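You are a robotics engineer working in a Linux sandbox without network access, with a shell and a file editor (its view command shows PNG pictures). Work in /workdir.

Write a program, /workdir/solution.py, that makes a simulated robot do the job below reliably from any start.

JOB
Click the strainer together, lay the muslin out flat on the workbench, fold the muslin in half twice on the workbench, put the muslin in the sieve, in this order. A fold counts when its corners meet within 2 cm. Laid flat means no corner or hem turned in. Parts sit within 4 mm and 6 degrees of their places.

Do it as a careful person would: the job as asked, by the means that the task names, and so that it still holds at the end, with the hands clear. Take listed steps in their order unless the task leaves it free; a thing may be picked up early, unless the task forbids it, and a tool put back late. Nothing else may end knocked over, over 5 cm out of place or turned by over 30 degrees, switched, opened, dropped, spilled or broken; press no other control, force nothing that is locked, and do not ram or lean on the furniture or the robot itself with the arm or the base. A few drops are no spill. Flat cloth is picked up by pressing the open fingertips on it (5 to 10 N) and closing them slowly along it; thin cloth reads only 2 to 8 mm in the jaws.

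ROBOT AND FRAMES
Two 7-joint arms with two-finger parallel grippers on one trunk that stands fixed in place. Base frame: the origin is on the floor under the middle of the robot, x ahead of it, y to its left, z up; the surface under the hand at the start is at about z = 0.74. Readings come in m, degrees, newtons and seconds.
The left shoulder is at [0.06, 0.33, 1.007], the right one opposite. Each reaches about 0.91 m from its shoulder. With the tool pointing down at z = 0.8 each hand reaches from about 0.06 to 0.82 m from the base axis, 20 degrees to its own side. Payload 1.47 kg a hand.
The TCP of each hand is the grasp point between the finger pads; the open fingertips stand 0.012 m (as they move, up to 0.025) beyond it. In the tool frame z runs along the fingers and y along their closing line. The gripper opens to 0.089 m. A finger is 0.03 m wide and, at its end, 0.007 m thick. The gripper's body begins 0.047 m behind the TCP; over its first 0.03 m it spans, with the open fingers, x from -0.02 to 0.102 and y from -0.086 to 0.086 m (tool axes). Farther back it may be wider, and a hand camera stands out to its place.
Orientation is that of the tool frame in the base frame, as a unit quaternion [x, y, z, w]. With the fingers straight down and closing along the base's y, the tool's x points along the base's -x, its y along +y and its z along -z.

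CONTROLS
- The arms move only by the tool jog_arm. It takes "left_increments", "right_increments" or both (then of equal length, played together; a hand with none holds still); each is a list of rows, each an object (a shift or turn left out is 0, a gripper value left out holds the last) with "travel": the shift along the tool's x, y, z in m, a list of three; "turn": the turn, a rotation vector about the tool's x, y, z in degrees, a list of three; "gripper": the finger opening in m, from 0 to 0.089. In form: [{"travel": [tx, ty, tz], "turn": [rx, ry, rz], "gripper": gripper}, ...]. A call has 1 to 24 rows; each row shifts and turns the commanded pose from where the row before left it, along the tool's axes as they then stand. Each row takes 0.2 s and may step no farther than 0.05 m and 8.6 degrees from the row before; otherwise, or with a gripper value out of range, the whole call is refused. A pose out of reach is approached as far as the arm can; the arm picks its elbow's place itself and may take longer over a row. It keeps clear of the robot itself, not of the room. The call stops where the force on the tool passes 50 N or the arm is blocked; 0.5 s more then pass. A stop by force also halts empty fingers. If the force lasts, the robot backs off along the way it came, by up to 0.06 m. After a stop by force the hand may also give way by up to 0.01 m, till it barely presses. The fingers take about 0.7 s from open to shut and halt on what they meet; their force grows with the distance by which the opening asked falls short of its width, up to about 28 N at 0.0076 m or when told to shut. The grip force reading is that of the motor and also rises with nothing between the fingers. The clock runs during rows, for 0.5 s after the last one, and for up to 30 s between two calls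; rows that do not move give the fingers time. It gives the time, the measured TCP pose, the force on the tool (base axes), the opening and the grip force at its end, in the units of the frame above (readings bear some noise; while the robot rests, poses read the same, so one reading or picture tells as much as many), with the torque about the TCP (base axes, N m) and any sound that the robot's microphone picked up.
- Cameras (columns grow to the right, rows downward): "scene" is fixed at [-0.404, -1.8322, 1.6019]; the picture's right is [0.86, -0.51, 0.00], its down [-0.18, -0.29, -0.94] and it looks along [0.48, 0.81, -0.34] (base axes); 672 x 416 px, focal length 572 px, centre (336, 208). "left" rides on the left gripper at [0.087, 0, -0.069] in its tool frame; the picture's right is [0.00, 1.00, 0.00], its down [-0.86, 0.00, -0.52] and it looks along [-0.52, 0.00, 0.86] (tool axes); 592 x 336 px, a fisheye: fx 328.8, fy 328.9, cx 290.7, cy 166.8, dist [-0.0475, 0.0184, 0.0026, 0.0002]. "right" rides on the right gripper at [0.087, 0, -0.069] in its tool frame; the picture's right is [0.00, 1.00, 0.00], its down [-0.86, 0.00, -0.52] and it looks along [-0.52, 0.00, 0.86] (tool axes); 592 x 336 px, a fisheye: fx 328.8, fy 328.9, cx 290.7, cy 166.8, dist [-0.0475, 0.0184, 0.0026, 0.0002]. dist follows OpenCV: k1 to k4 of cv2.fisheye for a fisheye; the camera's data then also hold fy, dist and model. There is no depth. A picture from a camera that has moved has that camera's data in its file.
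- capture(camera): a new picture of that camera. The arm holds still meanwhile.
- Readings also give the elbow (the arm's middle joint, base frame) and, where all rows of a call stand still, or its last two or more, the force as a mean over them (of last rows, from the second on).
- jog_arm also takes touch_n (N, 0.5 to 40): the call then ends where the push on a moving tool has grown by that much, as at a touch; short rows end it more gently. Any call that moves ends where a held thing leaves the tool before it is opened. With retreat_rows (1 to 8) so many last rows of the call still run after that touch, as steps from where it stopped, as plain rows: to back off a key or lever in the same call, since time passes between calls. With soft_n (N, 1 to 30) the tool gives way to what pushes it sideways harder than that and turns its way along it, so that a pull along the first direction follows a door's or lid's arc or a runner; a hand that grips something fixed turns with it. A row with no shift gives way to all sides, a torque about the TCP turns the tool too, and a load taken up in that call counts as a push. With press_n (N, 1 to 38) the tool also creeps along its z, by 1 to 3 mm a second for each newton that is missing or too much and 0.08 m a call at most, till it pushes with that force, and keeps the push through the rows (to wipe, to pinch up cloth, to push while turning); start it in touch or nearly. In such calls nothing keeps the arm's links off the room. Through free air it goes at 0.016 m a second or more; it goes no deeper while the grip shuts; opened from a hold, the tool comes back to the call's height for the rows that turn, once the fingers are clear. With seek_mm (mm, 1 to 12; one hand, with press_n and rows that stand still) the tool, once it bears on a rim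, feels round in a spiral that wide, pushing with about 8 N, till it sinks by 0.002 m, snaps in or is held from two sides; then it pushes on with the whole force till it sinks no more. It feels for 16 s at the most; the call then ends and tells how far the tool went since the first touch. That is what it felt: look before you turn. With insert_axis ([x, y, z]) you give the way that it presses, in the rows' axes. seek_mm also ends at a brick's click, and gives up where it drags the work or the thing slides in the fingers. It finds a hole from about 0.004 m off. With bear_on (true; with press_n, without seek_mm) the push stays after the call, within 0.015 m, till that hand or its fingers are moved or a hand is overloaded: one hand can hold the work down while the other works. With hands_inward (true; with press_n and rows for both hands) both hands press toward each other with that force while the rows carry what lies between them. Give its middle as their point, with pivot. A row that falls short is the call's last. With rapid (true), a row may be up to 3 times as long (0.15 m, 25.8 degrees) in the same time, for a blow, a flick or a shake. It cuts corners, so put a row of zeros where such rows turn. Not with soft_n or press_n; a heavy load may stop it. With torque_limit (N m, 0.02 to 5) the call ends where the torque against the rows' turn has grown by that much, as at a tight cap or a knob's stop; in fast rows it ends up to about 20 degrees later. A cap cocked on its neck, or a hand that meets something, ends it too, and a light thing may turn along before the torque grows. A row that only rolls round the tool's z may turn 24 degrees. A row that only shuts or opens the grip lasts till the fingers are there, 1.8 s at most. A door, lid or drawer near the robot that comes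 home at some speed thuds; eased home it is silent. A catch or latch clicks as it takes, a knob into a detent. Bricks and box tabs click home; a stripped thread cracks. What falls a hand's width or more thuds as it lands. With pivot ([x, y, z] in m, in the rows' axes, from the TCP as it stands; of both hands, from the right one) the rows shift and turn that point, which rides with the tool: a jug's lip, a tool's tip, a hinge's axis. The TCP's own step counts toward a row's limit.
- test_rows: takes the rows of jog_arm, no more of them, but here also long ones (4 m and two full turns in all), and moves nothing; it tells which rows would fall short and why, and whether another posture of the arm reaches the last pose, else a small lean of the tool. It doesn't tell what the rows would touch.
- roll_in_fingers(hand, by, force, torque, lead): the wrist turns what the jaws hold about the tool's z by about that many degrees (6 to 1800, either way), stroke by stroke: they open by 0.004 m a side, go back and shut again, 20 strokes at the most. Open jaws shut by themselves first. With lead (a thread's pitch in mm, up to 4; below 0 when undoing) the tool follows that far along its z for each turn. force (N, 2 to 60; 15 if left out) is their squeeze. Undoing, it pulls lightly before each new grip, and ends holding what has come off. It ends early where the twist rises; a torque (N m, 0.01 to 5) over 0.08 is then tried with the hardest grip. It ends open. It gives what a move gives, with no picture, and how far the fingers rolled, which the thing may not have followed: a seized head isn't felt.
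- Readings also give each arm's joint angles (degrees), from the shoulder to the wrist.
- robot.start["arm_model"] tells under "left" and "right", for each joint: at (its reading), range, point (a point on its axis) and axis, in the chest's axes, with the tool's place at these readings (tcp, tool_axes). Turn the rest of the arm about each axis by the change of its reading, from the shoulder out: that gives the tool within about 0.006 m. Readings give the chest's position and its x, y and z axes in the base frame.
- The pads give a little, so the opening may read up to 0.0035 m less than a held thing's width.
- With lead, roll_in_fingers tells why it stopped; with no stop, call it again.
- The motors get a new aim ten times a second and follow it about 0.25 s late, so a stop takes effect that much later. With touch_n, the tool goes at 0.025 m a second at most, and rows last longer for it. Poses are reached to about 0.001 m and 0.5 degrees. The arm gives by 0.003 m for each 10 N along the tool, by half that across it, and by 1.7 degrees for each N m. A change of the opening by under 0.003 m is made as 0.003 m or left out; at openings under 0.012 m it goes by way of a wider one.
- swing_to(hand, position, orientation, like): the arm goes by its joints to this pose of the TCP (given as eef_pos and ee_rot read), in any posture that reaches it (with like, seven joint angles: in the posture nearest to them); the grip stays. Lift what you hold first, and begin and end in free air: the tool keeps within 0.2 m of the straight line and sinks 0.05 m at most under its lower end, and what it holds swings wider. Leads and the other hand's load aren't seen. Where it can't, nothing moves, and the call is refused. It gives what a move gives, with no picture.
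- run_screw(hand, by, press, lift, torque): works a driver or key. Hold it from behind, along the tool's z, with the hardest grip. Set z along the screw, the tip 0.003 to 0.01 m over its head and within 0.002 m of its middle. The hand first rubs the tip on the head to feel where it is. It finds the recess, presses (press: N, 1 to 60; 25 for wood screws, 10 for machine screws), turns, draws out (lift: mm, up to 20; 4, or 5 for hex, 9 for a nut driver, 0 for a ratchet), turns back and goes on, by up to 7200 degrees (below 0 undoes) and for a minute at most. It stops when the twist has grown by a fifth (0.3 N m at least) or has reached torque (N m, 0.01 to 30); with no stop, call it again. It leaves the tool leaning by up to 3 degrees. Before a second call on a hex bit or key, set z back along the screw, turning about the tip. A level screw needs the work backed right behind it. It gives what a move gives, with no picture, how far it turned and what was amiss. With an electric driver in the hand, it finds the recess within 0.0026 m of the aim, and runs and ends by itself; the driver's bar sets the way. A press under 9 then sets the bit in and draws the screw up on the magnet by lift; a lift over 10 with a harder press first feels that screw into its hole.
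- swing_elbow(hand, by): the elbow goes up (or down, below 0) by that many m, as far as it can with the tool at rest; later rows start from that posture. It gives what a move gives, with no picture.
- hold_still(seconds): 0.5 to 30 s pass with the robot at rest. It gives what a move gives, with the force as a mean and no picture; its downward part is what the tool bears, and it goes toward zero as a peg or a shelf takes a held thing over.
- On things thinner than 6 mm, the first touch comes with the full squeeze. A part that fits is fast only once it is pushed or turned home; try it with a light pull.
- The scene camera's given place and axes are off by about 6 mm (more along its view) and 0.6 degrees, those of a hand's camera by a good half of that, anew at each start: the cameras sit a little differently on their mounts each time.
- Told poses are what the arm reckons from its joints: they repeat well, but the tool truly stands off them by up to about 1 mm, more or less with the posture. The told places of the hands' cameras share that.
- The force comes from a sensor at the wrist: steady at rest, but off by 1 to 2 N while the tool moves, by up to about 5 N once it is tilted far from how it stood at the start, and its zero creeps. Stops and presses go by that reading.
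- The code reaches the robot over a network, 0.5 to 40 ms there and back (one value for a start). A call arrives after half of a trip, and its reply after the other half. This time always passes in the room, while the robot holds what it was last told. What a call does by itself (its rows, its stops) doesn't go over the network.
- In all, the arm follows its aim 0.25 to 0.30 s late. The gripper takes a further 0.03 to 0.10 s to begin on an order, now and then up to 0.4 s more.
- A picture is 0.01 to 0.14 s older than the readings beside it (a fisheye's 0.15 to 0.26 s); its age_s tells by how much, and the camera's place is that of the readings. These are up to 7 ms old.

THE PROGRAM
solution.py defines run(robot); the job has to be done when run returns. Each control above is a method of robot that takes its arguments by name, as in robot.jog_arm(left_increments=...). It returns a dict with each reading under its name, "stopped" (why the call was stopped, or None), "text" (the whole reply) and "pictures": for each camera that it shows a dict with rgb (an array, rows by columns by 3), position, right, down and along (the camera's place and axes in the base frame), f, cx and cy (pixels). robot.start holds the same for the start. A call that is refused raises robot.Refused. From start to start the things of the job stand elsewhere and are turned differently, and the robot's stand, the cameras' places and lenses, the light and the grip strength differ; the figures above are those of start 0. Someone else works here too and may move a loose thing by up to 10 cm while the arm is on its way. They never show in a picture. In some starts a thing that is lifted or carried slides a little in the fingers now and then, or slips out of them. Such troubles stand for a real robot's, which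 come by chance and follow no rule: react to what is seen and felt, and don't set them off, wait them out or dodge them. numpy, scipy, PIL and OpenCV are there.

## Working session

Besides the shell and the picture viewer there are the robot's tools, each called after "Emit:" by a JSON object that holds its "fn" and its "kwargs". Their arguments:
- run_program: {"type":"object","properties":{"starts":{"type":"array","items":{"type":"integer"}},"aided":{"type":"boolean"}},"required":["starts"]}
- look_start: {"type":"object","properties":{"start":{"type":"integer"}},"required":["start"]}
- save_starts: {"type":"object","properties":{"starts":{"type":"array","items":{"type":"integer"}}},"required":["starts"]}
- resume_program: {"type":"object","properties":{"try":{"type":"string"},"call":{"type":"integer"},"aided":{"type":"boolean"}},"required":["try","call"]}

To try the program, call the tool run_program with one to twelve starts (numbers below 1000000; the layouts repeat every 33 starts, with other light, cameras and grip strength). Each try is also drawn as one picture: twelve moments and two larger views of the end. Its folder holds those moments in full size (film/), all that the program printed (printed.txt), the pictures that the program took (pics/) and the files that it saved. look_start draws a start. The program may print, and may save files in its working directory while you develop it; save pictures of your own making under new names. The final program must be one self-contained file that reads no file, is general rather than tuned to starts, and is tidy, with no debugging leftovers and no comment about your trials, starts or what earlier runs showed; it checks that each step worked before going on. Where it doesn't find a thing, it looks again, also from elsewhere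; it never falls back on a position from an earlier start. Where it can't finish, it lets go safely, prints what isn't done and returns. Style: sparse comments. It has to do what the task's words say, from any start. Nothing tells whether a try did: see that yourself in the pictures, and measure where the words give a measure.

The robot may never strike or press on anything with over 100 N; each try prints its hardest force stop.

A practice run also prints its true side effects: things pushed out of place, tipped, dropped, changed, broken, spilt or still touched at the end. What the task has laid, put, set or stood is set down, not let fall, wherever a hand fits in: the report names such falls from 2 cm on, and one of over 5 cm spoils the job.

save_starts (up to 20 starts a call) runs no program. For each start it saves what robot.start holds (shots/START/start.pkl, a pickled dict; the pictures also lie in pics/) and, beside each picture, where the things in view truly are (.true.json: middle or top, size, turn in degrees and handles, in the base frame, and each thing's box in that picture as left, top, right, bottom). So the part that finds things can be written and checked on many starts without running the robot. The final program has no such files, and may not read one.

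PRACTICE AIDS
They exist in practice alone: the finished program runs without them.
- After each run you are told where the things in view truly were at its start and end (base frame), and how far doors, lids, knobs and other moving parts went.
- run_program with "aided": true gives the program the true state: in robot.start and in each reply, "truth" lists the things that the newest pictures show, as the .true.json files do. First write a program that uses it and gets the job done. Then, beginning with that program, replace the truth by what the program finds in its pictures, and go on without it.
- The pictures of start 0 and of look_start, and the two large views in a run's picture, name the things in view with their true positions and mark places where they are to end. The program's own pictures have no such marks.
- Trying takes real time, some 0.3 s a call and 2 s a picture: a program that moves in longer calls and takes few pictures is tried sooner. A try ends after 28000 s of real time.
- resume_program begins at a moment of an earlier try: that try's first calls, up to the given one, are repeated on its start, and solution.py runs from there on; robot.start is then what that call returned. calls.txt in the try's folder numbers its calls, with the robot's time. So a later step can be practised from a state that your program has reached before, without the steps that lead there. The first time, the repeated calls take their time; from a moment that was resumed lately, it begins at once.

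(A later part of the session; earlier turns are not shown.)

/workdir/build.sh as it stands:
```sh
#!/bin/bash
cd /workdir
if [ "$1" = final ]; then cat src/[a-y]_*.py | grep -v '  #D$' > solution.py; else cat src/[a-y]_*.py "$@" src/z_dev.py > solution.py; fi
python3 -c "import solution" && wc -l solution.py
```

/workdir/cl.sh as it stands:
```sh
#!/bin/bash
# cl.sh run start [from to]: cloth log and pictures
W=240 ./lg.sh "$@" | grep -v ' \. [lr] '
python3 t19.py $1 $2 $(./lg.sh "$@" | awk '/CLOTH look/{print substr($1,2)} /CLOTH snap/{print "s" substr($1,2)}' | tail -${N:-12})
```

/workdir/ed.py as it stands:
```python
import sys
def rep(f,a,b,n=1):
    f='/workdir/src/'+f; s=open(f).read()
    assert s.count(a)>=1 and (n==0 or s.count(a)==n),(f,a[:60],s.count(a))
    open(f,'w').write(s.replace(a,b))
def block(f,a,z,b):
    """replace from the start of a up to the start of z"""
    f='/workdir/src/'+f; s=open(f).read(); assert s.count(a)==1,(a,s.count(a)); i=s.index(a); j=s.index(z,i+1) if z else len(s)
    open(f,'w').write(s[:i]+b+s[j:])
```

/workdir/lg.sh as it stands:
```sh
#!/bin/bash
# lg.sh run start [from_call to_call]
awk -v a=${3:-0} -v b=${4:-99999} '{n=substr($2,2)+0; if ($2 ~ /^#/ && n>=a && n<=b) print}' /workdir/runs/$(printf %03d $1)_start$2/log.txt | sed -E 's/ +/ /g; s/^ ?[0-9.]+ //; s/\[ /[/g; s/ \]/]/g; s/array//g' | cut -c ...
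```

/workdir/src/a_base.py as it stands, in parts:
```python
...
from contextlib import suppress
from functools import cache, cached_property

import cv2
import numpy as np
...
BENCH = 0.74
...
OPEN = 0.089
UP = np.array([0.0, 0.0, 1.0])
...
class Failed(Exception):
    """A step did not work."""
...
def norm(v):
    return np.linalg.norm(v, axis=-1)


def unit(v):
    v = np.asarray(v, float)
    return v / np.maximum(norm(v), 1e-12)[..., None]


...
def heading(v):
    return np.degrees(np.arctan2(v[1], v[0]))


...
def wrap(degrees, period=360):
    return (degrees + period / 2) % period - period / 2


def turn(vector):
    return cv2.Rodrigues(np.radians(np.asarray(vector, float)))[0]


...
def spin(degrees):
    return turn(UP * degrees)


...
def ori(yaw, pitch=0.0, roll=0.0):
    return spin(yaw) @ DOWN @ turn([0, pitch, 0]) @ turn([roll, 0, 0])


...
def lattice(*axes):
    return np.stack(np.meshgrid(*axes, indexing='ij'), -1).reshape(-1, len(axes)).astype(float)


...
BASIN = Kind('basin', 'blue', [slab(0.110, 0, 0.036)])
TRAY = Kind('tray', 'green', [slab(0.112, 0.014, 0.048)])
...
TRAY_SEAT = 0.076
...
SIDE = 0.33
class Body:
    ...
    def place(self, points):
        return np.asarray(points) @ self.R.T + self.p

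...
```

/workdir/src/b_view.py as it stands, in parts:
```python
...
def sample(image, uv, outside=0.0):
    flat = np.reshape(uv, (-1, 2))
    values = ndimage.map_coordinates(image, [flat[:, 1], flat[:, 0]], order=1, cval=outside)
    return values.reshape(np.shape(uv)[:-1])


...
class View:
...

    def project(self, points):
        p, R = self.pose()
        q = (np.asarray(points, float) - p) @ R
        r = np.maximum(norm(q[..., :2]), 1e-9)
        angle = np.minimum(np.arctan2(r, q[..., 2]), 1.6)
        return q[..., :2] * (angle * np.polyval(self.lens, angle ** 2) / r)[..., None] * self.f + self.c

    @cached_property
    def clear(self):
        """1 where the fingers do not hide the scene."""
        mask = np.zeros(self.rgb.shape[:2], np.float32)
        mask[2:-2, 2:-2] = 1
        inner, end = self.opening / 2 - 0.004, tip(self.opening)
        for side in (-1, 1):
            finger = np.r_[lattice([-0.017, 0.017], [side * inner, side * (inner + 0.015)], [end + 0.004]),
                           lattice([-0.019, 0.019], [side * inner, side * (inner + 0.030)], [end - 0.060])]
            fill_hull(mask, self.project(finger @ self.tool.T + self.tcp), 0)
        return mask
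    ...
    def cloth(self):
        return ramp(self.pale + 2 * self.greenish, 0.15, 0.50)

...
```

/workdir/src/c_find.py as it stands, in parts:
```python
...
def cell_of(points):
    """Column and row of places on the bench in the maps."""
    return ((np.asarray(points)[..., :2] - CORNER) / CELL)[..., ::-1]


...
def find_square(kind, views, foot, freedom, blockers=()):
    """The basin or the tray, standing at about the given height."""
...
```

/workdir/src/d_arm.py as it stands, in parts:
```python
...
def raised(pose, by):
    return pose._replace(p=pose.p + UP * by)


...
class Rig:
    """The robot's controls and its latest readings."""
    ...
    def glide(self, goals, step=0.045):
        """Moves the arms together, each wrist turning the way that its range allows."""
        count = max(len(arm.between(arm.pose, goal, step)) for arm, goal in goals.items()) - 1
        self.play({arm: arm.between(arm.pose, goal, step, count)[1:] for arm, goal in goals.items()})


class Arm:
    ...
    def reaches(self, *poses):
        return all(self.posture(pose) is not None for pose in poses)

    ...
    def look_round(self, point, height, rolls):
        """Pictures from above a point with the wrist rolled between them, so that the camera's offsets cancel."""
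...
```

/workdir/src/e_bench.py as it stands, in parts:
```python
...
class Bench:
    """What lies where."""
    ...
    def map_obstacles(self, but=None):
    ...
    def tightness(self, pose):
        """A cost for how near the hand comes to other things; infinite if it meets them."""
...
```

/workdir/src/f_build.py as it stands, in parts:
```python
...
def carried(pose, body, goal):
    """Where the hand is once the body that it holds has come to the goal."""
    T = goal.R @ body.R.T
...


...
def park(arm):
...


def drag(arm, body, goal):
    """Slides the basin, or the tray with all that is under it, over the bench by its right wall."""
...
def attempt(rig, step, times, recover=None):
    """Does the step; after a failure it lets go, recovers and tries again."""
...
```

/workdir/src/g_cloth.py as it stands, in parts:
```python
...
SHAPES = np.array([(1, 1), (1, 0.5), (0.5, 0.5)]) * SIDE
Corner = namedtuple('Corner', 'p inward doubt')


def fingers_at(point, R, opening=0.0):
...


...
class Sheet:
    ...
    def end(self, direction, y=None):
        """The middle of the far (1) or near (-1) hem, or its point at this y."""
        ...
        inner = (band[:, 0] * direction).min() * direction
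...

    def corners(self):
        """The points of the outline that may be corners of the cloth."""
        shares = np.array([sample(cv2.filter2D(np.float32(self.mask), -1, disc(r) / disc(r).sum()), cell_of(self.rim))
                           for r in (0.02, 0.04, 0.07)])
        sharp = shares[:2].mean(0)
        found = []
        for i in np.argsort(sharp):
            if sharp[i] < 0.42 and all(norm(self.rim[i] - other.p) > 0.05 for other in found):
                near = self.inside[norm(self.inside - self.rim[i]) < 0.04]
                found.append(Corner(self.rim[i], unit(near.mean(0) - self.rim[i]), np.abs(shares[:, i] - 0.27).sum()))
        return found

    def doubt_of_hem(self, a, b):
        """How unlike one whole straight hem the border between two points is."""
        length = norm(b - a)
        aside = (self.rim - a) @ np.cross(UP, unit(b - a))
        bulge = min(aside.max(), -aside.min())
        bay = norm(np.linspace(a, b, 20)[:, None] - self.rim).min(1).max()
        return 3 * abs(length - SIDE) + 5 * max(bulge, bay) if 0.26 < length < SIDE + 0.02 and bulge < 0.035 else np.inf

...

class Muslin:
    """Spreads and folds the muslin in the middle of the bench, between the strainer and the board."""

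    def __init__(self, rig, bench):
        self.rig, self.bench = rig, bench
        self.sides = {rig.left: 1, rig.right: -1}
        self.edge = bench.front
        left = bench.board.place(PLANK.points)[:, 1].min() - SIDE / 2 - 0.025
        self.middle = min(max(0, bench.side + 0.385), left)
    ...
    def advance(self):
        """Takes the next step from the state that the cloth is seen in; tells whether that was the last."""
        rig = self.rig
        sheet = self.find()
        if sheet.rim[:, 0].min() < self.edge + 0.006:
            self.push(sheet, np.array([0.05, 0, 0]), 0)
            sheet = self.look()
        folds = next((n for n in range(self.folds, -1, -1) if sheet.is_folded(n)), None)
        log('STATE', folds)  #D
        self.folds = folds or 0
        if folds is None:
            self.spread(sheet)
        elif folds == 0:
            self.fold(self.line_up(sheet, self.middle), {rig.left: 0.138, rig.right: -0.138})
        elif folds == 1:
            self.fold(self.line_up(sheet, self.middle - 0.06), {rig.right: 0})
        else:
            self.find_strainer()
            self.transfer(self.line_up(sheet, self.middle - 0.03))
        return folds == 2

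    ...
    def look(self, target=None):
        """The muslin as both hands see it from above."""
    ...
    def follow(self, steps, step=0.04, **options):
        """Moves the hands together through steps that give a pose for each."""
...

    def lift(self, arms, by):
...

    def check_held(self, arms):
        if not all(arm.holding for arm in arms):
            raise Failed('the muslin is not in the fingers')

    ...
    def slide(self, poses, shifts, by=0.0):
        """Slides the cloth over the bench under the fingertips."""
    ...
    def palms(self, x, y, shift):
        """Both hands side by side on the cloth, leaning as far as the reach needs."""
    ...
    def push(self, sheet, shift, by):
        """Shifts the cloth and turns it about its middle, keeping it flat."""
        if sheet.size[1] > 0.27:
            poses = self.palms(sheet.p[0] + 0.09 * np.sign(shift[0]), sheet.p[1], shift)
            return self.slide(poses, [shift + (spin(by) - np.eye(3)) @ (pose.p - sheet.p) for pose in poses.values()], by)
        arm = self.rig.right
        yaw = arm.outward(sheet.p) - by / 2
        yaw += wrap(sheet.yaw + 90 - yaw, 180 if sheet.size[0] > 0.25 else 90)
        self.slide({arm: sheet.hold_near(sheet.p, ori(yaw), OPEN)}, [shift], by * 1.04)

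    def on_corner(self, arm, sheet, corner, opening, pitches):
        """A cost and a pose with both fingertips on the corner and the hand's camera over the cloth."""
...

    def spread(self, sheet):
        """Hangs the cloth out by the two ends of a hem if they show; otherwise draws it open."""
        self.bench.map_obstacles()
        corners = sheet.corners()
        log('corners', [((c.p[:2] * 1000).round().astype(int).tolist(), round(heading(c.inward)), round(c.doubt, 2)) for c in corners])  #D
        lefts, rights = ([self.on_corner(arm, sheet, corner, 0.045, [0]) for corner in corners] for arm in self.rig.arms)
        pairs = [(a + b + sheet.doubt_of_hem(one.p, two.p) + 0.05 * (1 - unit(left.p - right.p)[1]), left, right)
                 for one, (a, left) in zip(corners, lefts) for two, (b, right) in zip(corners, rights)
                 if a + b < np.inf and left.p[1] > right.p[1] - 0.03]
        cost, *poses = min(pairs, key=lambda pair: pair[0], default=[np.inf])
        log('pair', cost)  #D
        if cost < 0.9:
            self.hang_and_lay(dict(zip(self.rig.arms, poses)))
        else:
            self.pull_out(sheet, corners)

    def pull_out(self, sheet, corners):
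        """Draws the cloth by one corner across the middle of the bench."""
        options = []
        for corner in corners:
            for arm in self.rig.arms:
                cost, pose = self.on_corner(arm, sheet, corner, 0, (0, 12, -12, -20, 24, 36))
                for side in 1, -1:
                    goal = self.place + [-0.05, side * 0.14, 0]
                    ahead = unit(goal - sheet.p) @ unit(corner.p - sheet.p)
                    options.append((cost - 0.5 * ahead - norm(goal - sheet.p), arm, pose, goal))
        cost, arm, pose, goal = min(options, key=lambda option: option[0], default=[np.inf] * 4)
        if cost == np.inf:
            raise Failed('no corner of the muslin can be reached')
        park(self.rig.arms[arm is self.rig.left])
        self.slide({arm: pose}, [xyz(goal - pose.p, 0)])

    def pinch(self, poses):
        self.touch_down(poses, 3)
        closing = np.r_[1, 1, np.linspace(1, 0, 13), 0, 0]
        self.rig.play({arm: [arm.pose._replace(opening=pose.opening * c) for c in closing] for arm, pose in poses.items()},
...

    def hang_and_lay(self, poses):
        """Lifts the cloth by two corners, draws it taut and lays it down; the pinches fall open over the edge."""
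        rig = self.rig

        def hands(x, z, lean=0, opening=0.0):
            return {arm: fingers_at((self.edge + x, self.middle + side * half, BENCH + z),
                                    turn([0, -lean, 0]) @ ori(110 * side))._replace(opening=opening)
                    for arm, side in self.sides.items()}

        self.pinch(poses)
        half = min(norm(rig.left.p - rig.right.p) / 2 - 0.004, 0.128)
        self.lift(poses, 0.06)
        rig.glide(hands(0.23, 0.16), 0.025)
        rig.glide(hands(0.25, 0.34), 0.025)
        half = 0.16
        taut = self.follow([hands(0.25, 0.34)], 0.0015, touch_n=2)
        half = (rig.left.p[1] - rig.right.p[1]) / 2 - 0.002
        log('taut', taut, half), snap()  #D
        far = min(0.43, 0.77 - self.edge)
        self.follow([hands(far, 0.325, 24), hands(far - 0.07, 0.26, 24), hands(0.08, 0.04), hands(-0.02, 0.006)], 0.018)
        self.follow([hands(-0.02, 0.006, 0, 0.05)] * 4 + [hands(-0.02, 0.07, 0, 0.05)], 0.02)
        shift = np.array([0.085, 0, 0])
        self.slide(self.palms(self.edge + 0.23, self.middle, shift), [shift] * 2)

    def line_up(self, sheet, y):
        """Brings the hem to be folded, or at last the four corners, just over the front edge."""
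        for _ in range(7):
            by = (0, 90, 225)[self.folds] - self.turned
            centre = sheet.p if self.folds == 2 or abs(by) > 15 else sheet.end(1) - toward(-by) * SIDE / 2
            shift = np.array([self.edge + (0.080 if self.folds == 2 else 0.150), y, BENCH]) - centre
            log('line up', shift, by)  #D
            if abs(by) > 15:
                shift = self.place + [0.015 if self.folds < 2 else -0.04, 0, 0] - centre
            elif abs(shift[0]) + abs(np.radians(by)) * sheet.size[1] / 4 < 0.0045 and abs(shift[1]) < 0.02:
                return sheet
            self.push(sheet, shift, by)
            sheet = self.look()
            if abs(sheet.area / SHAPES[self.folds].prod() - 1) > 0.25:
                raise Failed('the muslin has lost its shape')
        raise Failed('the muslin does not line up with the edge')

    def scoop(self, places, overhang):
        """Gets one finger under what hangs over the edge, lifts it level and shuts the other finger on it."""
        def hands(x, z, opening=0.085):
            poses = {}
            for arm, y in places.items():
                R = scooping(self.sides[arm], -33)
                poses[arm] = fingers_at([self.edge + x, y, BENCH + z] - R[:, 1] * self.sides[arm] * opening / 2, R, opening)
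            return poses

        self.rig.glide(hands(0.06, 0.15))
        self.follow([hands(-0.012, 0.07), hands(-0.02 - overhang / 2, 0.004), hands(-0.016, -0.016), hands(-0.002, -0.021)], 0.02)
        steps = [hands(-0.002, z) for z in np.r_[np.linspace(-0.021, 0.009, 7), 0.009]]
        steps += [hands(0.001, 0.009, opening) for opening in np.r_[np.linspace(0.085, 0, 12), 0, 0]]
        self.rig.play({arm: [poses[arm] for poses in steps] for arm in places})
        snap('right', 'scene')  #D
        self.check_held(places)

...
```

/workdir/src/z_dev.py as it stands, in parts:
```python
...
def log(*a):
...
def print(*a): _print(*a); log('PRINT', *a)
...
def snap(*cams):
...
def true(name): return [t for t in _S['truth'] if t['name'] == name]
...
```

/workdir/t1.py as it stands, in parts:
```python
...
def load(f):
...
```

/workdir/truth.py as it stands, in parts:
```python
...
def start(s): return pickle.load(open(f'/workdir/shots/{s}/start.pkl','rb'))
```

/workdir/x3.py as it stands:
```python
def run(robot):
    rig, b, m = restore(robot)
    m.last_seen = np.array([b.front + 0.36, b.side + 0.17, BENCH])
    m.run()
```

```bash
cd /workdir; cat > e1.py <<'EOF'
from ed import *
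f='g_cloth.py'
block(f,'    def doubt_of_hem(','class Muslin','''    def hems(self):
        """The pairs of corners that may be the ends of one straight hem with the cloth on its left, the surest first."""
        found = []
        for a, b in permutations(self.corners, 2):
            length = norm(b.p - a.p)
            bulge = ((self.rim - a.p) @ np.cross(unit(b.p - a.p), UP)).max()
            bay = norm(np.linspace(a.p, b.p, 20)[:, None] - self.rim).min(1).max()
            if 0.27 < length < SIDE + 0.02 and bulge < 0.03:
                askew = wrap(heading(b.p - a.p) + 90)
                found.append(Hem(a, b, askew, a.doubt + b.doubt + 3 * abs(length - SIDE) + 5 * max(bulge, bay)))
        return sorted(found, key=lambda hem: hem.doubt + 0.12 * (abs(hem.askew) > 55))

    def hold_near(self, point, R, opening):
        """The pose nearest to the point that has both fingertips on the cloth."""
        tips = np.outer([-1, 1], R[:, 1] * (opening / 2 + 0.003))
        room = sample(self.depth, cell_of(self.inside[:, None] + tips)).min(1)
        best = (norm(self.inside - point) + 100 * np.maximum(0.012 - opening / 12 - room, 0)).argmin()
        return fingers_at(self.inside[best] + R[:, 0] * np.clip(R[2, 0] / 15, -0.012, 0.012), R, opening)


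''')
rep(f,"Corner = namedtuple('Corner', 'p inward doubt')\n","Corner = namedtuple('Corner', 'p inward doubt')\nHem = namedtuple('Hem', 'start end askew doubt')\n")
rep(f,"    def corners(self):\n","    @cached_property\n    def corners(self):\n")
rep('a_base.py',"from functools import cache, cached_property\n","from functools import cache, cached_property\nfrom itertools import permutations\n")
rep(f,"if not all(arm.holding for arm in arms):","if min(arm.opening for arm in arms) < 0.001:")
block(f,'    def spread(','    def pull_out','''    def spread(self, sheet):
        """Hangs the cloth out by the two ends of a hem if one shows; otherwise draws it open."""
        self.bench.map_obstacles()
        log('corners', [((c.p[:2] * 1000).round().astype(int).tolist(), round(heading(c.inward)), round(c.doubt, 2)) for c in sheet.corners])  #D
        for hem in sheet.hems():
            log('hem', hem.start.p, hem.end.p, hem.askew, hem.doubt)  #D
            if hem.doubt > 0.75:
                break
            if abs(hem.askew) < 55:
                self.draw_to_edge(hem)
                self.scoop({arm: self.middle + side * SPAN for arm, side in self.sides.items()}, 0.022)
                return self.hang_and_lay(90)
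            ends = sorted(hem[:2], key=lambda corner: -corner.p[1])
            poses = {arm: self.on_corner(arm, sheet, corner, 0.05, [0])[1] for arm, corner in zip(self.sides, ends)}
            if all(poses.values()):
                self.pinch(poses)
                return self.hang_and_lay(110)
        self.pull_out(sheet)

    def draw_to_edge(self, hem):
        """Slides the hem just over the front edge."""
        now = Body(None, (hem.start.p + hem.end.p) / 2, spin(hem.askew))
        goal = Body(None, (self.edge - 0.022, self.middle, BENCH), np.eye(3))
        poses = {}
        for arm, side in self.sides.items():
            for span, pitch in lattice([0.12, 0.105, 0.09, 0.07], [0, 12, 24]):
                R = turn([0, -pitch, 0]) @ ori(hem.askew + 225 - 45 * side)
                pose = poses[arm] = fingers_at(now.place([0.038, side * span, 0]), R)
                if self.bench.tightness(raised(pose, 0.012)) < 100 and arm.reaches(raised(pose, 0.06)):
                    break
            else:
                raise Failed('there is no room for the hands on the muslin')
        self.slide(poses, [carried(pose, now, goal).p - pose.p for pose in poses.values()], -hem.askew)

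''')
rep(f,"def pull_out(self, sheet, corners):","def pull_out(self, sheet):")
rep(f,"        for corner in corners:\n            for arm in self.rig.arms:","        for corner in sheet.corners:\n            for arm in self.rig.arms:")
block(f,'    def hang_and_lay(','    def line_up','''    def hang_and_lay(self, yaw):
        """Lifts the cloth by the held corners, draws it taut and lays it down from the far hem on."""
        rig = self.rig

        def hands(x, z, lean=0, opening=0.0):
            return {arm: fingers_at((self.edge + x, self.middle + side * half, BENCH + z),
                                    turn([0, -lean, 0]) @ ori(yaw * side))._replace(opening=opening)
                    for arm, side in self.sides.items()}

        half = min(norm(rig.left.p - rig.right.p) / 2 - 0.002, SPAN)
        self.lift(self.sides, 0.05)
        rig.glide(hands(0.20, 0.17), 0.025)
        rig.glide(hands(0.25, 0.35), 0.025)
        half = 0.16
        taut = self.follow([hands(0.25, 0.35)], 0.0015, touch_n=2)
        half = (rig.left.p[1] - rig.right.p[1]) / 2 - 0.002
        log('taut', taut, half), snap()  #D
        self.check_held(self.sides)
        far = min(0.43, 0.77 - self.edge)
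        self.follow([hands(far, 0.335, 24), hands(far - 0.07, 0.27, 24), hands(0.08, 0.04), hands(-0.02, 0.006)], 0.018)
        self.follow([hands(-0.02, 0.006, 0, 0.05)] * 4 + [hands(-0.02, 0.07, 0, 0.05)], 0.02)
        shift = np.array([0.07, 0, 0])
        self.slide(self.palms(self.edge + 0.23, self.middle, shift), [shift] * 2)

''')
rep(f,"{rig.left: 0.138, rig.right: -0.138}","{rig.left: SPAN, rig.right: -SPAN}")
rep(f,"Corner = namedtuple","SPAN = 0.138\nCorner = namedtuple")
EOF
python3 e1.py
cat > x4.py <<'EOF'
class Muslin2(Muslin):
    def find_strainer(self):
        b = self.bench
        views = self.rig.right.look_round(b.basin.p, 0.24, (-85, 85))
        b.basin = find_square(BASIN, views, BENCH, 'xyw') or b.basin
        b.tray = Body(TRAY, b.basin.p + UP * TRAY_SEAT, b.basin.R)
        return views
    def move_strainer(self, x, y):
        if self.folds: return
        park(self.rig.left); self.find_strainer()
        goal = Body(BASIN, (x, y, BENCH), np.eye(3))
        drag(self.rig.right, self.bench.basin, goal); self.bench.basin = goal; self.find_strainer()
    def transfer(self, sheet): cloth('DONE')
    def spread(self, sheet):
        self.n = getattr(self, 'n', 0) + 1
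        if self.n > 5: raise RuntimeError('too many')
        return Muslin.spread(self, sheet)
def run(robot):
    rig = Rig(robot); bench = Bench(rig)
    for arm in rig.right, rig.left: attempt(rig, arm.unwind, 2)
    attempt(rig, bench.explore, 3)
    bench.parts = []
    Muslin2(rig, bench).run()
EOF
./build.sh state.py x3.py; python3 - <<'EOF'
import json,glob
for s in (9,14,32,16,2,15,26,18,0,5,22,7):
    T={}
    for f in glob.glob('/workdir/shots/%d/**/*.true.json'%s,recursive=True):
        d=json.load(open(f)); d=d if isinstance(d,list) else d.get('things',d)
        print(s,f,str(d)[:300]); break
    break
EOF
```

```text
1855 solution.py
9 /workdir/shots/9/pics/000_scene.true.json [{'name': 'catch basin', 'centre': [0.369, -0.296, 0.758], 'size': [0.22, 0.22, 0.036], 'yaw': -91.0, 'tilt': 0, 'foot_top_z': [0.74, 0.776], 'box': [311, 297, 423, 392]}, {'name': 'mesh tray', 'centre': [0.507, 0.458, 0.769], 'size': [0.224, 0.224, 0.048], 'yaw': -100.0, 'tilt': 3, 'foot_top_z': [0
```

Emit:
{"fn": "resume_program", "kwargs": {"try": "050_start9", "call": 256, "aided": true}}

```text
start 9: the program ran to its end; ended at 717 s after 182 calls; force stops 0; side effects: strain cloth is still touched; picture: runs/051_start9/film.png
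truly, at the start (base frame, m): catch basin middle [0.369, -0.296, 0.758], turned -91.0 degrees; mesh tray middle [0.507, 0.458, 0.769], turned -100.0 degrees; drain plug middle [0.298, 0.296, 0.766], turned -138.0 degrees; stand leg middle [0.399, 0.246, 0.79], turned 129.0 degrees; stand leg middle [0.388, 0.289, 0.79], turned 115.0 degrees; stand leg middle [0.324, 0.494, 0.781], turned -28.0 degrees; stand leg middle [0.471, 0.292, 0.79], turned -114.0 degrees; muslin middle [0.611, -0.287, 0.76], its own corners [[0.703, -0.225, 0.741], [0.667, -0.337, 0.741], [0.614, -0.439, 0.756], [0.481, -0.223, 0.746]], 34% lying open; workbench top [0.63, 0.3, 0.74], turned -90.0 degrees; sieve top [0.507, 0.458, 0.764], turned -100.0 degrees; strainer board middle [0.455, 0.355, 0.751], turned -90.0 degrees
truly, at the end (base frame, m): catch basin middle [0.333, -0.35, 0.758], turned -90.0 degrees; mesh tray middle [0.332, -0.351, 0.84], turned 180.0 degrees; stand leg middle [0.415, -0.432, 0.787], turned 85.0 degrees; stand leg middle [0.415, -0.268, 0.787], turned -87.0 degrees; stand leg middle [0.251, -0.268, 0.787], turned -160.0 degrees; muslin middle [0.367, -0.004, 0.743], its own corners [[0.531, 0.091, 0.741], [0.534, -0.154, 0.741], [0.219, -0.165, 0.719], [0.233, 0.16, 0.744]], 83% lying open; workbench top [0.63, 0.3, 0.74], turned -90.0 degrees; sieve top [0.332, -0.351, 0.835], turned -90.0 degrees; strainer board middle [0.455, 0.355, 0.751], turned -90.0 degrees
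trying again: the muslin is not in the fingers
trying again: the muslin is not in the fingers
trying again: the muslin is not in the fingers
trying again: the muslin is not in the fingers
EXC Failed('the muslin is not in the fingers')
```

```bash
cd /workdir; N=12 ./cl.sh 51 9 0 110 | cut -c1-220 | head -50; W=150 ./lg.sh 51 9 30 75 | grep ' \. [lr] '
```

```text
#9 CHECK tray [0.334 -0.35 0.84] err [0.1 0.1 0.] tilt 0/0 yaw -0.3 m 0.98
#12 before drag [3.3649 -0.2003 0.] 0.8441558441558441
#24 CHECK tray [0.333 -0.351 0.84] err [0.9 0.3 0.] tilt 0/0 yaw -0.3 m 0.96
#30 CLOTH look [0.508 -0.076] [0.3 0.252] yaw 0.0 area 0.494 [2. 64. 52. 99.] [[644, -71, 741], [675, -130, 741], [356, -202, 741], [380, 134, 741]] top 0.777 open 0.61 sides [67 327 337 334]
#35 CLOTH look [0.514 -0.035] [0.334 0.308] yaw -90.0 area 0.601 [19. 167. 2. 57.] [[644, -71, 741], [675, -130, 741], [356, -202, 741], [380, 134, 741]] top 0.777 open 0.61 sides [67 327 337 334]
#35 STATE None
#35 corners [([362, -202], 49, 0.02), ([382, 132], -66, 0.08), ([668, -128], 173, 0.09), ([646, -80], -145, 0.27)]
#35 hem [0.382 0.132 0.74] [0.362 -0.202 0.74] -3.42679315729049 0.1732778777548226
#47 CLOTH snap [[513, 43, 741], [532, -141, 741], [216, -169, 721], [220, 164, 724]] top 0.766 open 0.71 sides [185 318 333 317]
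#47 PRINT trying again: the muslin is not in the fingers
#56 CLOTH look [0.383 -0.004] [0.328 0.298] yaw -90.0 area 0.670 [0. 118. 0. 28.] [[513, 43, 741], [532, -141, 741], [216, -169, 721], [220, 164, 724]] top 0.766 open 0.71 sides [185 318 333 317]
#68 CLOTH look [0.388 -0.006] [0.33 0.329] yaw 11.0 area 0.768 [3. 39. 7. 135.] [[528, 42, 741], [580, -132, 741], [256, -199, 741], [217, 134, 728]] top 0.768 open 0.78 sides [182 331 336 325]
#68 STATE None
#68 corners [([234, 132], -47, 0.05), ([260, -196], 56, 0.06), ([546, 36], -141, 0.16), ([576, -132], 144, 0.12)]
#68 hem [0.234 0.132 0.74] [0.26 -0.196 0.74] 4.532261708701469 0.18949086170885587
#80 CLOTH snap [[503, 58, 741], [532, -130, 741], [216, -164, 716], [220, 161, 738]] top 0.765 open 0.72 sides [190 319 326 301]
#80 PRINT trying again: the muslin is not in the fingers
#90 CLOTH look [0.382 0.001] [0.326 0.296] yaw -90.0 area 0.683 [0. 109. 0. 31.] [[503, 58, 741], [532, -130, 741], [215, -165, 716], [221, 167, 705]] top 0.765 open 0.72 sides [190 320 332 304]
#102 CLOTH look [0.391 -0.] [0.332 0.329] yaw -78.0 area 0.796 [39. 124. 3. 7.] [[528, 58, 741], [584, -124, 741], [263, -197, 741], [210, 134, 731]] top 0.769 open 0.81 sides [190 329 335 327]
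#102 STATE None
#102 corners [([234, 136], -45, 0.03), ([266, -194], 56, 0.04), ([582, -122], 150, 0.1), ([544, 46], -145, 0.32)]
#102 hem [0.234 0.136 0.74] [0.266 -0.194 0.74] 5.538637532790517 0.16120629682508375
#31 . l [0.5922 -0.1138 1.1291] [-7 75 115 63 -68 82 -26] F [0.6, 0.2, -0.1] g 0.0888 0.1 
#31 . r [0.5904 -0.4418 1.1301] [-30 29 2 58 37 110 -110] F [-0.3, -0.3, 0.3] g 0.0888 0.1 
#32 . l [0.5083 0.0875 1.1302] [-44 89 130 103 -62 90 -20] F [0.7, 0.3, -0.3] g 0.0888 0.1 
#32 . r [0.5074 -0.2394 1.13] [-19 -5 9 104 41 90 -103] F [0.0, -0.2, 0.2] g 0.0888 0.1 
#36 . l [0.4173 0.0828 0.9245] [-46 66 106 123 -62 90 77] F [0.2, 0.5, -0.1] g 0.0 21.4 
#36 . r [0.4025 -0.1575 0.9248] [-14 -17 38 138 13 57 -70] F [0.1, 0.2, 0.3] g 0.0 23.1 
#37 . l [0.4162 0.0817 0.8038] [-44 72 90 129 -75 79 80] F [0.0, 0.5, -0.2] g 0.0 21.5 
#37 . r [0.4035 -0.1563 0.8043] [-16 2 43 146 -3 33 -58] F [0.2, -0.1, 0.0] g 0.0 22.6 
#38 . l [0.418 0.0831 0.7785] [-44 72 86 130 -79 76 81] F [0.1, 0.4, 0.2] g 0.0 21.4 {'touch_n': 4}
#38 . r [0.4023 -0.1571 0.7781] [-15 7 41 147 -10 28 -52] F [-0.3, 0.2, 0.3] g 0.0 22.6 {'touch_n': 4}
#39 . l [0.4175 0.0824 0.766] [-43 73 85 129 -80 75 81] F [0.0, 0.6, 0.4] g 0.0 21.7 {'touch_n': 1.5}
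#40 . r [0.4026 -0.157 0.7657] [-14 10 39 147 -15 26 -49] F [0.2, 0.1, 0.6] g 0.0 22.5 {'touch_n': 1.5}
#41 . l [0.2458 0.12 0.7655] [-57 68 92 160 -81 70 101] F [1.0, 0.5, 2.9] g 0.0 22.0 {'press_n': 3}
#41 . r [0.2462 -0.1199 0.7653] [5 -12 49 167 24 22 -58] F [1.0, 0.0, 4.5] g 0.0 22.9 {'press_n': 3}
#42 . l [0.2465 0.1206 0.8249] [-62 70 106 159 -68 77 98] F [0.2, 1.0, -0.4] g 0.0 21.5 
#42 . r [0.2454 -0.1197 0.8247] [12 -28 41 164 29 41 -62] F [-0.1, -0.3, -0.4] g 0.0 23.0 
#43 . l [0.3185 0.1376 0.9244] [-64 76 129 163 -81 94 13] F [0.3, 1.0, 0.3] g 0.0848 0.0 
#43 . r [0.3191 -0.1382 0.9244] [12 -56 46 170 22 33 -57] F [0.0, -0.1, 0.0] g 0.0856 0.0 
#44 . l [0.2558 0.139 0.7531] [-86 8 139 170 -101 31 58] F [0.0, 0.9, 0.3] g 0.0852 0.1 
#44 . r [0.2568 -0.1382 0.7532] [49 -5 4 169 -101 26 60] F [-0.3, 0.2, 0.1] g 0.0856 0.2 
#45 . l [0.2172 0.1372 0.7696] [-84 19 146 175 -88 39 53] F [0.0, 0.8, 0.4] g 0.0 22.6 
#45 . r [0.2174 -0.1378 0.769] [54 -16 10 176 -81 27 51] F [0.0, 0.0, -0.1] g 0.0 22.9 
#48 . l [0.2172 0.1372 0.7696] [-84 19 146 175 -88 39 53] F [-0.1, 0.8, 0.1] g 0.014 0.1 
#49 . l [0.2172 0.1378 0.8494] [-81 51 151 178 -66 63 28] F [-0.1, 0.4, 0.8] g 0.014 0.0 
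#50 . r [0.2175 -0.1378 0.769] [54 -16 10 176 -82 27 51] F [0.1, 0.0, 0.0] g 0.014 0.0 
#51 . r [0.2167 -0.1383 0.8486] [71 -47 1 180 -46 45 15] F [0.1, -0.4, -0.1] g 0.014 0.1 
#52 . l [0.2178 0.1374 0.9307] [-75 64 158 170 -54 81 18] F [0.2, 0.8, 0.7] g 0.014 0.0 
#52 . r [0.217 -0.1376 0.9303] [78 -60 0 172 -36 64 3] F [0.1, -0.2, 0.0] g 0.014 0.0 
#53 . l [0.4211 0.1638 1.1309] [-69 86 131 121 -44 84 -24] F [0.7, 0.6, -0.1] g 0.0888 0.0 
#53 . r [0.4206 -0.1646 1.1307] [93 -65 -54 124 -21 70 -42] F [0.0, -0.2, 0.0] g 0.0888 0.1 
#57 . l [0.4742 0.1077 0.9216] [-51 42 93 118 -45 71 62] F [-0.2, 0.8, -0.1] g 0.0596 0.1 
#57 . r [0.4734 -0.1164 0.9209] [101 8 -76 122 9 56 20] F [-0.4, 0.2, -0.1] g 0.0596 0.1 
#58 . l [0.4721 0.1085 0.8001] [-42 48 75 124 -58 58 67] F [0.0, 0.7, 0.2] g 0.0596 0.1 
#58 . r [0.4732 -0.1165 0.8007] [82 26 -56 128 32 42 4] F [-0.4, 0.2, 0.1] g 0.0596 0.0 
#59 . l [0.4736 0.1078 0.7755] [-39 49 71 124 -60 55 69] F [0.0, 0.7, 0.3] g 0.0596 0.1 {'touch_n': 4}
#59 . r [0.4739 -0.1155 0.7754] [78 29 -51 128 36 39 2] F [0.2, 0.2, 0.3] g 0.0596 0.0 {'touch_n': 4}
#60 . l [0.4736 0.1076 0.7611] [-37 50 69 124 -62 54 69] F [0.3, 0.8, 0.6] g 0.0596 0.0 {'touch_n': 1.5}
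#61 . r [0.4736 -0.1157 0.7625] [77 30 -49 128 38 38 0] F [-0.4, 0.2, 0.9] g 0.06 0.4 {'touch_n': 1.5}
#62 . l [0.523 0.1074 0.7613] [-32 53 65 114 -60 57 64] F [-1.9, 1.4, 4.2] g 0.06 0.3 {'press_n': 3}
#62 . r [0.5231 -0.1154 0.7621] [68 36 -45 117 39 42 -2] F [-1.1, -0.1, 3.2] g 0.06 0.4 {'press_n': 3}
#63 . l [0.5235 0.1089 0.8207] [-37 48 72 114 -54 62 61] F [0.2, 0.7, 0.6] g 0.0596 0.0 
#63 . r [0.5227 -0.116 0.8209] [73 29 -52 117 31 48 3] F [-0.3, 0.1, 0.0] g 0.0596 0.2 
#64 . l [0.5228 0.1081 0.9298] [-42 42 85 108 -44 73 56] F [0.6, 1.1, 0.1] g 0.0596 0.1 
#64 . r [0.5227 -0.1152 0.93] [82 19 -62 111 19 61 11] F [0.0, -0.1, -0.2] g 0.0596 0.1 
#65 . l [0.4213 0.1638 1.1307] [-72 83 130 122 -41 82 -26] F [0.8, 0.5, 0.2] g 0.0888 0.1 
#65 . r [0.4207 -0.1636 1.1305] [83 -53 -53 124 -7 67 -54] F [0.1, 0.0, -0.3] g 0.0888 0.1 
#69 . l [0.2756 0.0914 0.9232] [-83 38 135 148 -29 64 78] F [0.1, 0.5, 0.3] g 0.0 22.5 
#69 . r [0.2946 -0.1477 0.9242] [74 -39 -34 153 -23 63 -37] F [0.1, -0.1, 0.1] g 0.0 22.2 
#70 . l [0.2754 0.0908 0.8054] [-74 19 117 157 -29 36 74] F [0.4, 0.5, 0.0] g 0.0 22.9 
#70 . r [0.295 -0.1491 0.8039] [79 -20 -46 162 -25 34 -39] F [0.1, -0.1, 0.3] g 0.0 22.7 
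#71 . l [0.2753 0.0911 0.7779] [-65 11 108 158 -22 27 68] F [0.3, 1.1, 0.2] g 0.0 22.5 {'touch_n': 4}
#71 . r [0.2941 -0.1484 0.7781] [82 -12 -49 164 -22 26 -41] F [-0.2, 0.0, 0.2] g 0.0 22.3 {'touch_n': 4}
#72 . l [0.2756 0.0903 0.7658] [-56 5 101 159 -13 23 62] F [-0.2, 0.6, 1.2] g 0.0 22.4 {'touch_n': 1.5}
#73 . r [0.2948 -0.1482 0.7656] [84 -8 -51 164 -17 22 -44] F [-0.3, 0.1, 0.9] g 0.0 22.7 {'touch_n': 1.5}
#74 . l [0.2476 0.1196 0.7656] [-75 16 114 166 -35 25 72] F [0.7, 0.3, 3.9] g 0.0 22.6 {'press_n': 3}
#74 . r [0.2462 -0.1191 0.7654] [85 -10 -41 167 -19 22 -28] F [0.9, 0.0, 2.5] g 0.0 22.3 {'press_n': 3}
#75 . l [0.2468 0.1204 0.8249] [-85 34 127 163 -39 46 76] F [0.2, 0.8, 0.1] g 0.0 22.8 
#75 . r [0.2462 -0.1196 0.8247] [79 -26 -35 165 -24 40 -24] F [0.1, 0.0, -0.2] g 0.0 22.6 
```

View /workdir/tmp/a.png

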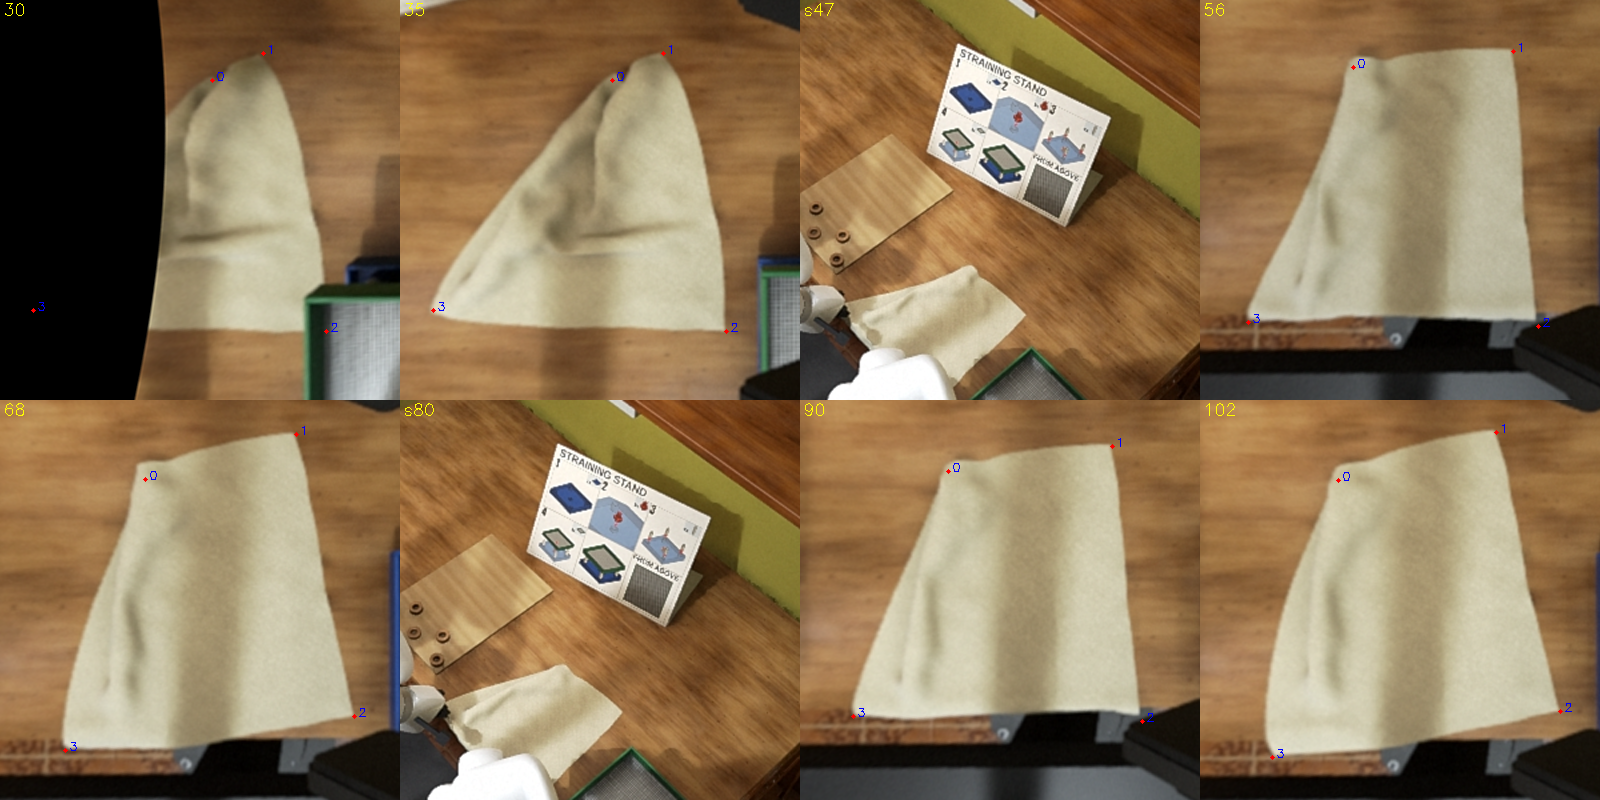

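```bash
cd /workdir; W=200 ./lg.sh 49 18 | grep CLOTH | head -24; W=150 ./lg.sh 49 18 100 160 | grep -B3 -A1 ' 2[0-9]\.[0-9] *$' | head -20; python3 t19.py 51 9 r46 r79; cp tmp/a.png tmp/b.png; python3 t19.py 49 18 r23 r72; python3 -c "
import cv2,numpy as np
cv2.imwrite('tmp/a.png',np.hstack([cv2.imread('tmp/b.png'),cv2.imread('tmp/a.png')]))"; grep -n "def scoop" -A16 runs/049_start18/*.py 2>/dev/null | head -30; ls runs/049_start18 | grep -v cap_
```

```text
#7 CLOTH look [0.567 0.003] [0.339 0.337] yaw 1.5 area 1.020 [1. 3. 9. 7.] [[731, 172, 741], [737, -155, 741], [405, -169, 749], [393, 163, 741]] top 0.749 open 0.99 sides [327 332 332 338]
#19 CLOTH look [0.539 -0.009] [0.334 0.31] yaw -90.0 area 0.949 [0. 3. 0. 7.] [[695, 159, 742], [694, -170, 741], [360, -173, 737], [362, 154, 728]] top 0.747 open 0.98 sides [329 334 327 333]
#24 CLOTH snap [[693, 159, 742], [690, -170, 741], [366, -166, 770], [369, 153, 756]] top 0.77 open 0.97 sides [329 325 319 324]
#28 CLOTH snap [[696, 160, 742], [698, -169, 741], [683, -167, 776], [676, 153, 765]] top 0.776 open 0.49 sides [329 38 320 31]
#35 CLOTH look [0.617 -0.008] [0.336 0.172] yaw 89.6 area 0.514 [5. 6. 6. 6.] [[696, 160, 741], [698, -169, 741], [704, -172, 743], [705, 156, 743]] top 0.755 open 0.49 sides [329 7 328 10]
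#46 CLOTH look [0.586 -0.013] [0.336 0.169] yaw -1.8 area 0.507 [7. 6. 6. 3.] [[424, 71, 741], [751, 63, 741], [756, 69, 742], [428, 78, 743]] top 0.753 open 0.5 sides [327 8 328 8]
#57 CLOTH look [0.541 -0.067] [0.319 0.17] yaw 1.5 area 0.478 [0. 5. 8. 6.] [[365, 10, 734], [690, 21, 741], [693, 27, 742], [367, 17, 740]] top 0.752 open 0.51 sides [325 7 326 9]
#68 CLOTH look [0.539 -0.069] [0.313 0.17] yaw 0.8 area 0.475 [0. 2. 8. 4.] [[363, 11, 732], [688, 17, 741], [692, 23, 742], [364, 18, 740]] top 0.752 open 0.51 sides [325 7 328 11]
#73 CLOTH snap [[358, 9, 752], [688, 17, 741], [691, 22, 742], [364, 16, 760]] top 0.766 open 0.51 sides [330 6 328 12]
#77 CLOTH snap [[702, 13, 763], [695, 15, 741], [699, 21, 741], [708, 11, 743]] top 0.779 open 0.24 sides [23 7 14 21]
#84 CLOTH look [0.627 -0.066] [0.169 0.166] yaw 2.3 area 0.256 [2. 5. 4. 3.] [[705, 17, 744], [695, 15, 740], [699, 21, 741], [709, 21, 741]] top 0.759 open 0.26 sides [11 7 10 6]
#97 CLOTH look [0.561 -0.066] [0.169 0.168] yaw -41.6 area 0.256 [3. 6. 3. 4.] [[450, -73, 744], [459, -78, 740], [452, -79, 741], [445, -73, 742]] top 0.758 open 0.26 sides [11 7 9 5]
#108 CLOTH look [0.466 -0.037] [0.168 0.168] yaw 44.4 area 0.246 [4. 37. 5. 6.] [[355, -39, 740], [364, -44, 737], [357, -44, 736], [350, -38, 737]] top 0.758 open 0.27 sides [11 7 9 6]
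#113 CLOTH snap [[362, -37, 778], [380, -42, 751], [376, -43, 757], [375, -34, 758]] top 0.778 open 0.25 sides [33 7 9 24]
#118 CLOTH snap [[425, -326, 886], [435, -342, 858], [431, -341, 865], [437, -333, 865]] top 0.886 open 0.24 sides [34 8 10 25]
#126 CLOTH [[407, -310, 840], [425, -333, 835], [408, -315, 835], [406, -308, 835]] top 0.853 open 0.26 sides [30 25 7 5]
#108 line up [0.0004 -0.0009 0.] 0.616058349609375
#109 . r [0.4678 -0.0344 0.9443] [-114 5 155 135 -47 32 -13] F [-0.5, -0.1, 0.1] g 0.0849 0.1 
#110 . r [0.406 -0.0365 0.7491] [-107 -21 149 138 -90 12 44] F [-0.5, 0.2, 0.3] g 0.0849 0.1 
#111 . r [0.3683 -0.0351 0.7711] [-100 -13 148 145 -85 18 40] F [0.8, 0.2, 3.3] g 0.0036 28.5 
#113 CLOTH snap [[362, -37, 778], [380, -42, 751], [376, -43, 757], [375, -34, 758]] top 0.778 open 0.25 sides [33 7 9 24]
#114 . r [0.5492 -0.1014 1.1076] [-96 14 133 114 -40 53 -32] F [-0.6, 0.1, -0.2] g 0.0033 27.8 
#115 . r [0.5475 -0.4439 1.0352] [-123 26 125 129 -61 55 -12] F [-0.5, 0.2, -0.5] g 0.0033 28.2 
#116 . r [0.4305 -0.3291 0.8782] [-124 27 136 157 -71 49 19] F [-0.2, 0.1, 0.0] g 0.0033 27.8 
#118 CLOTH snap [[425, -326, 886], [435, -342, 858], [431, -341, 865], [437, -333, 865]] top 0.886 open 0.24 sides [34 8 10 25]
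1380:def scooping(side, roll):
1381-    """The hand with its fingers closing fore and aft, its camera inward, and pointing ahead for a roll below 0."""
1382-    return ori(90 * side, 0, -roll * side)
1383-
1384-
1385-class Sheet:
1386-    """The muslin as it lies: its outline, and the least rectangle round that, with the long side first."""
1387-
1388-    def __init__(self, mask):
1389-        self.mask, self.depth, self.inside = mask, depth_in(mask), xyz(GRID[mask], BENCH)
1390-        self.area = mask.sum() * CELL ** 2
1391-        rim = max(cv2.findContours(np.uint8(mask), cv2.RETR_EXTERNAL, cv2.CHAIN_APPROX_NONE)[0], key=len)[:, 0]
1392-        self.rim = xyz(GRID[rim[:, 1], rim[:, 0]], BENCH)
1393-        centre, size, yaw = cv2.minAreaRect(np.float32(self.rim[:, :2] * 1000))
1394-        self.p, self.size = xyz(np.array(centre) / 1000, BENCH), np.sort(size)[::-1] / 1000
1395-        self.yaw = wrap(yaw + 90 * (size[1] > size[0]), 180)
1396-
--
1615:    def scoop(self, places):
1616-        """Gets one finger under what hangs over the edge, lifts it level and shuts the other finger on it."""
1617-        def hands(x, z, opening=0.085):
1618-            poses = {}
1619-            for arm, y in places.items():
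1620-                R = scooping(self.sides[arm], -33)
1621-                poses[arm] = fingers_at([self.edge + x, y, BENCH + z] - R[:, 1] * self.sides[arm] * opening / 2, R, opening)
1622-            return poses
1623-
1624-        self.rig.glide(hands(0.06, 0.17))
1625-        self.follow([hands(-0.012, 0.07), hands(-0.028, 0.005), hands(-0.016, -0.016), hands(-0.002, -0.026)], 0.02)
1626-        steps = [hands(-0.002, z) for z in np.r_[np.linspace(-0.026, 0.009, 7), 0.009]]
calls.txt
film
film.png
log.txt
pics
printed.txt
solution.py
```

View /workdir/tmp/a.png

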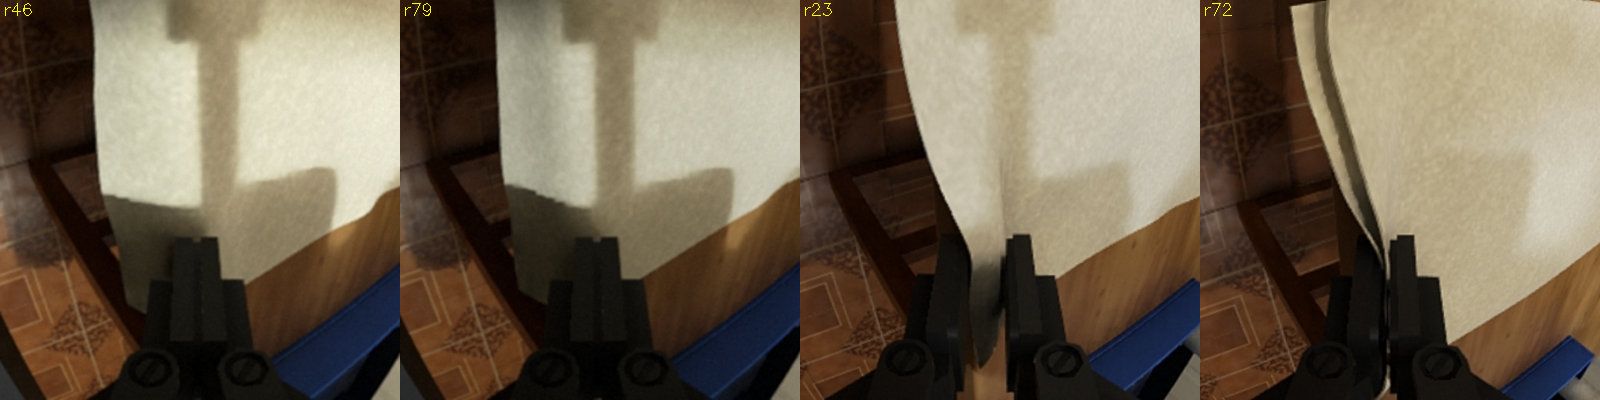

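```bash
cd /workdir; cat > e1.py <<'EOF'
from ed import *
f='g_cloth.py'
block(f,"        self.follow([hands(-0.012, 0.07), hands(-0.02 - overhang","        steps += [hands(0.001",'''        self.follow([hands(-0.012, 0.07), hands(-0.02 - overhang / 2, 0), hands(-0.016, -0.028), hands(-0.002, -0.034)], 0.02)
        steps = [hands(-0.002 - 0.004 * np.sin(np.pi * t), -0.034 + 0.043 * t) for t in np.r_[np.linspace(0, 1, 9), 1]]
''')
rep(f,'''        shift = np.array([0.07, 0, 0])
        self.slide(self.palms(self.edge + 0.23, self.middle, shift), [shift] * 2)
''','')
rep(f,'''            self.push(sheet, np.array([0.05, 0, 0]), 0)
            sheet = self.look()
''','''            return self.push(sheet, np.array([0.065, 0, 0]), 0)
''')
rep(f,"        if sheet.size[1] > 0.27:\n","        if sheet.size[1] > 0.25 and sheet.area > 0.88 * sheet.size.prod():\n")
rep(f,"self.slide({arm: sheet.hold_near(sheet.p, ori(yaw), OPEN)}, [shift], by * 1.04)","self.slide({arm: sheet.hold_near(sheet.inside.mean(0), ori(yaw), OPEN)}, [shift], by * 1.04)")
rep(f,"(self.edge - 0.022, self.middle, BENCH)","(self.edge - self.over, self.middle, BENCH)")
rep(f,"for arm, side in self.sides.items()}, 0.022)","for arm, side in self.sides.items()}, self.over)")
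EOF
python3 e1.py; python3 - <<'EOF'
s=open('/workdir/x4.py').read()
s=s.replace("        if self.n > 5","        self.over = [0.012, 0.016, 0.020, 0.024][(int(self.bench.board.p[0] * 1e5) + self.n) % 4]; log('over', self.over)\n        if self.n > 5")
open('/workdir/x4.py','w').write(s)
EOF
./build.sh x4.py
```

```text
1860 solution.py
```

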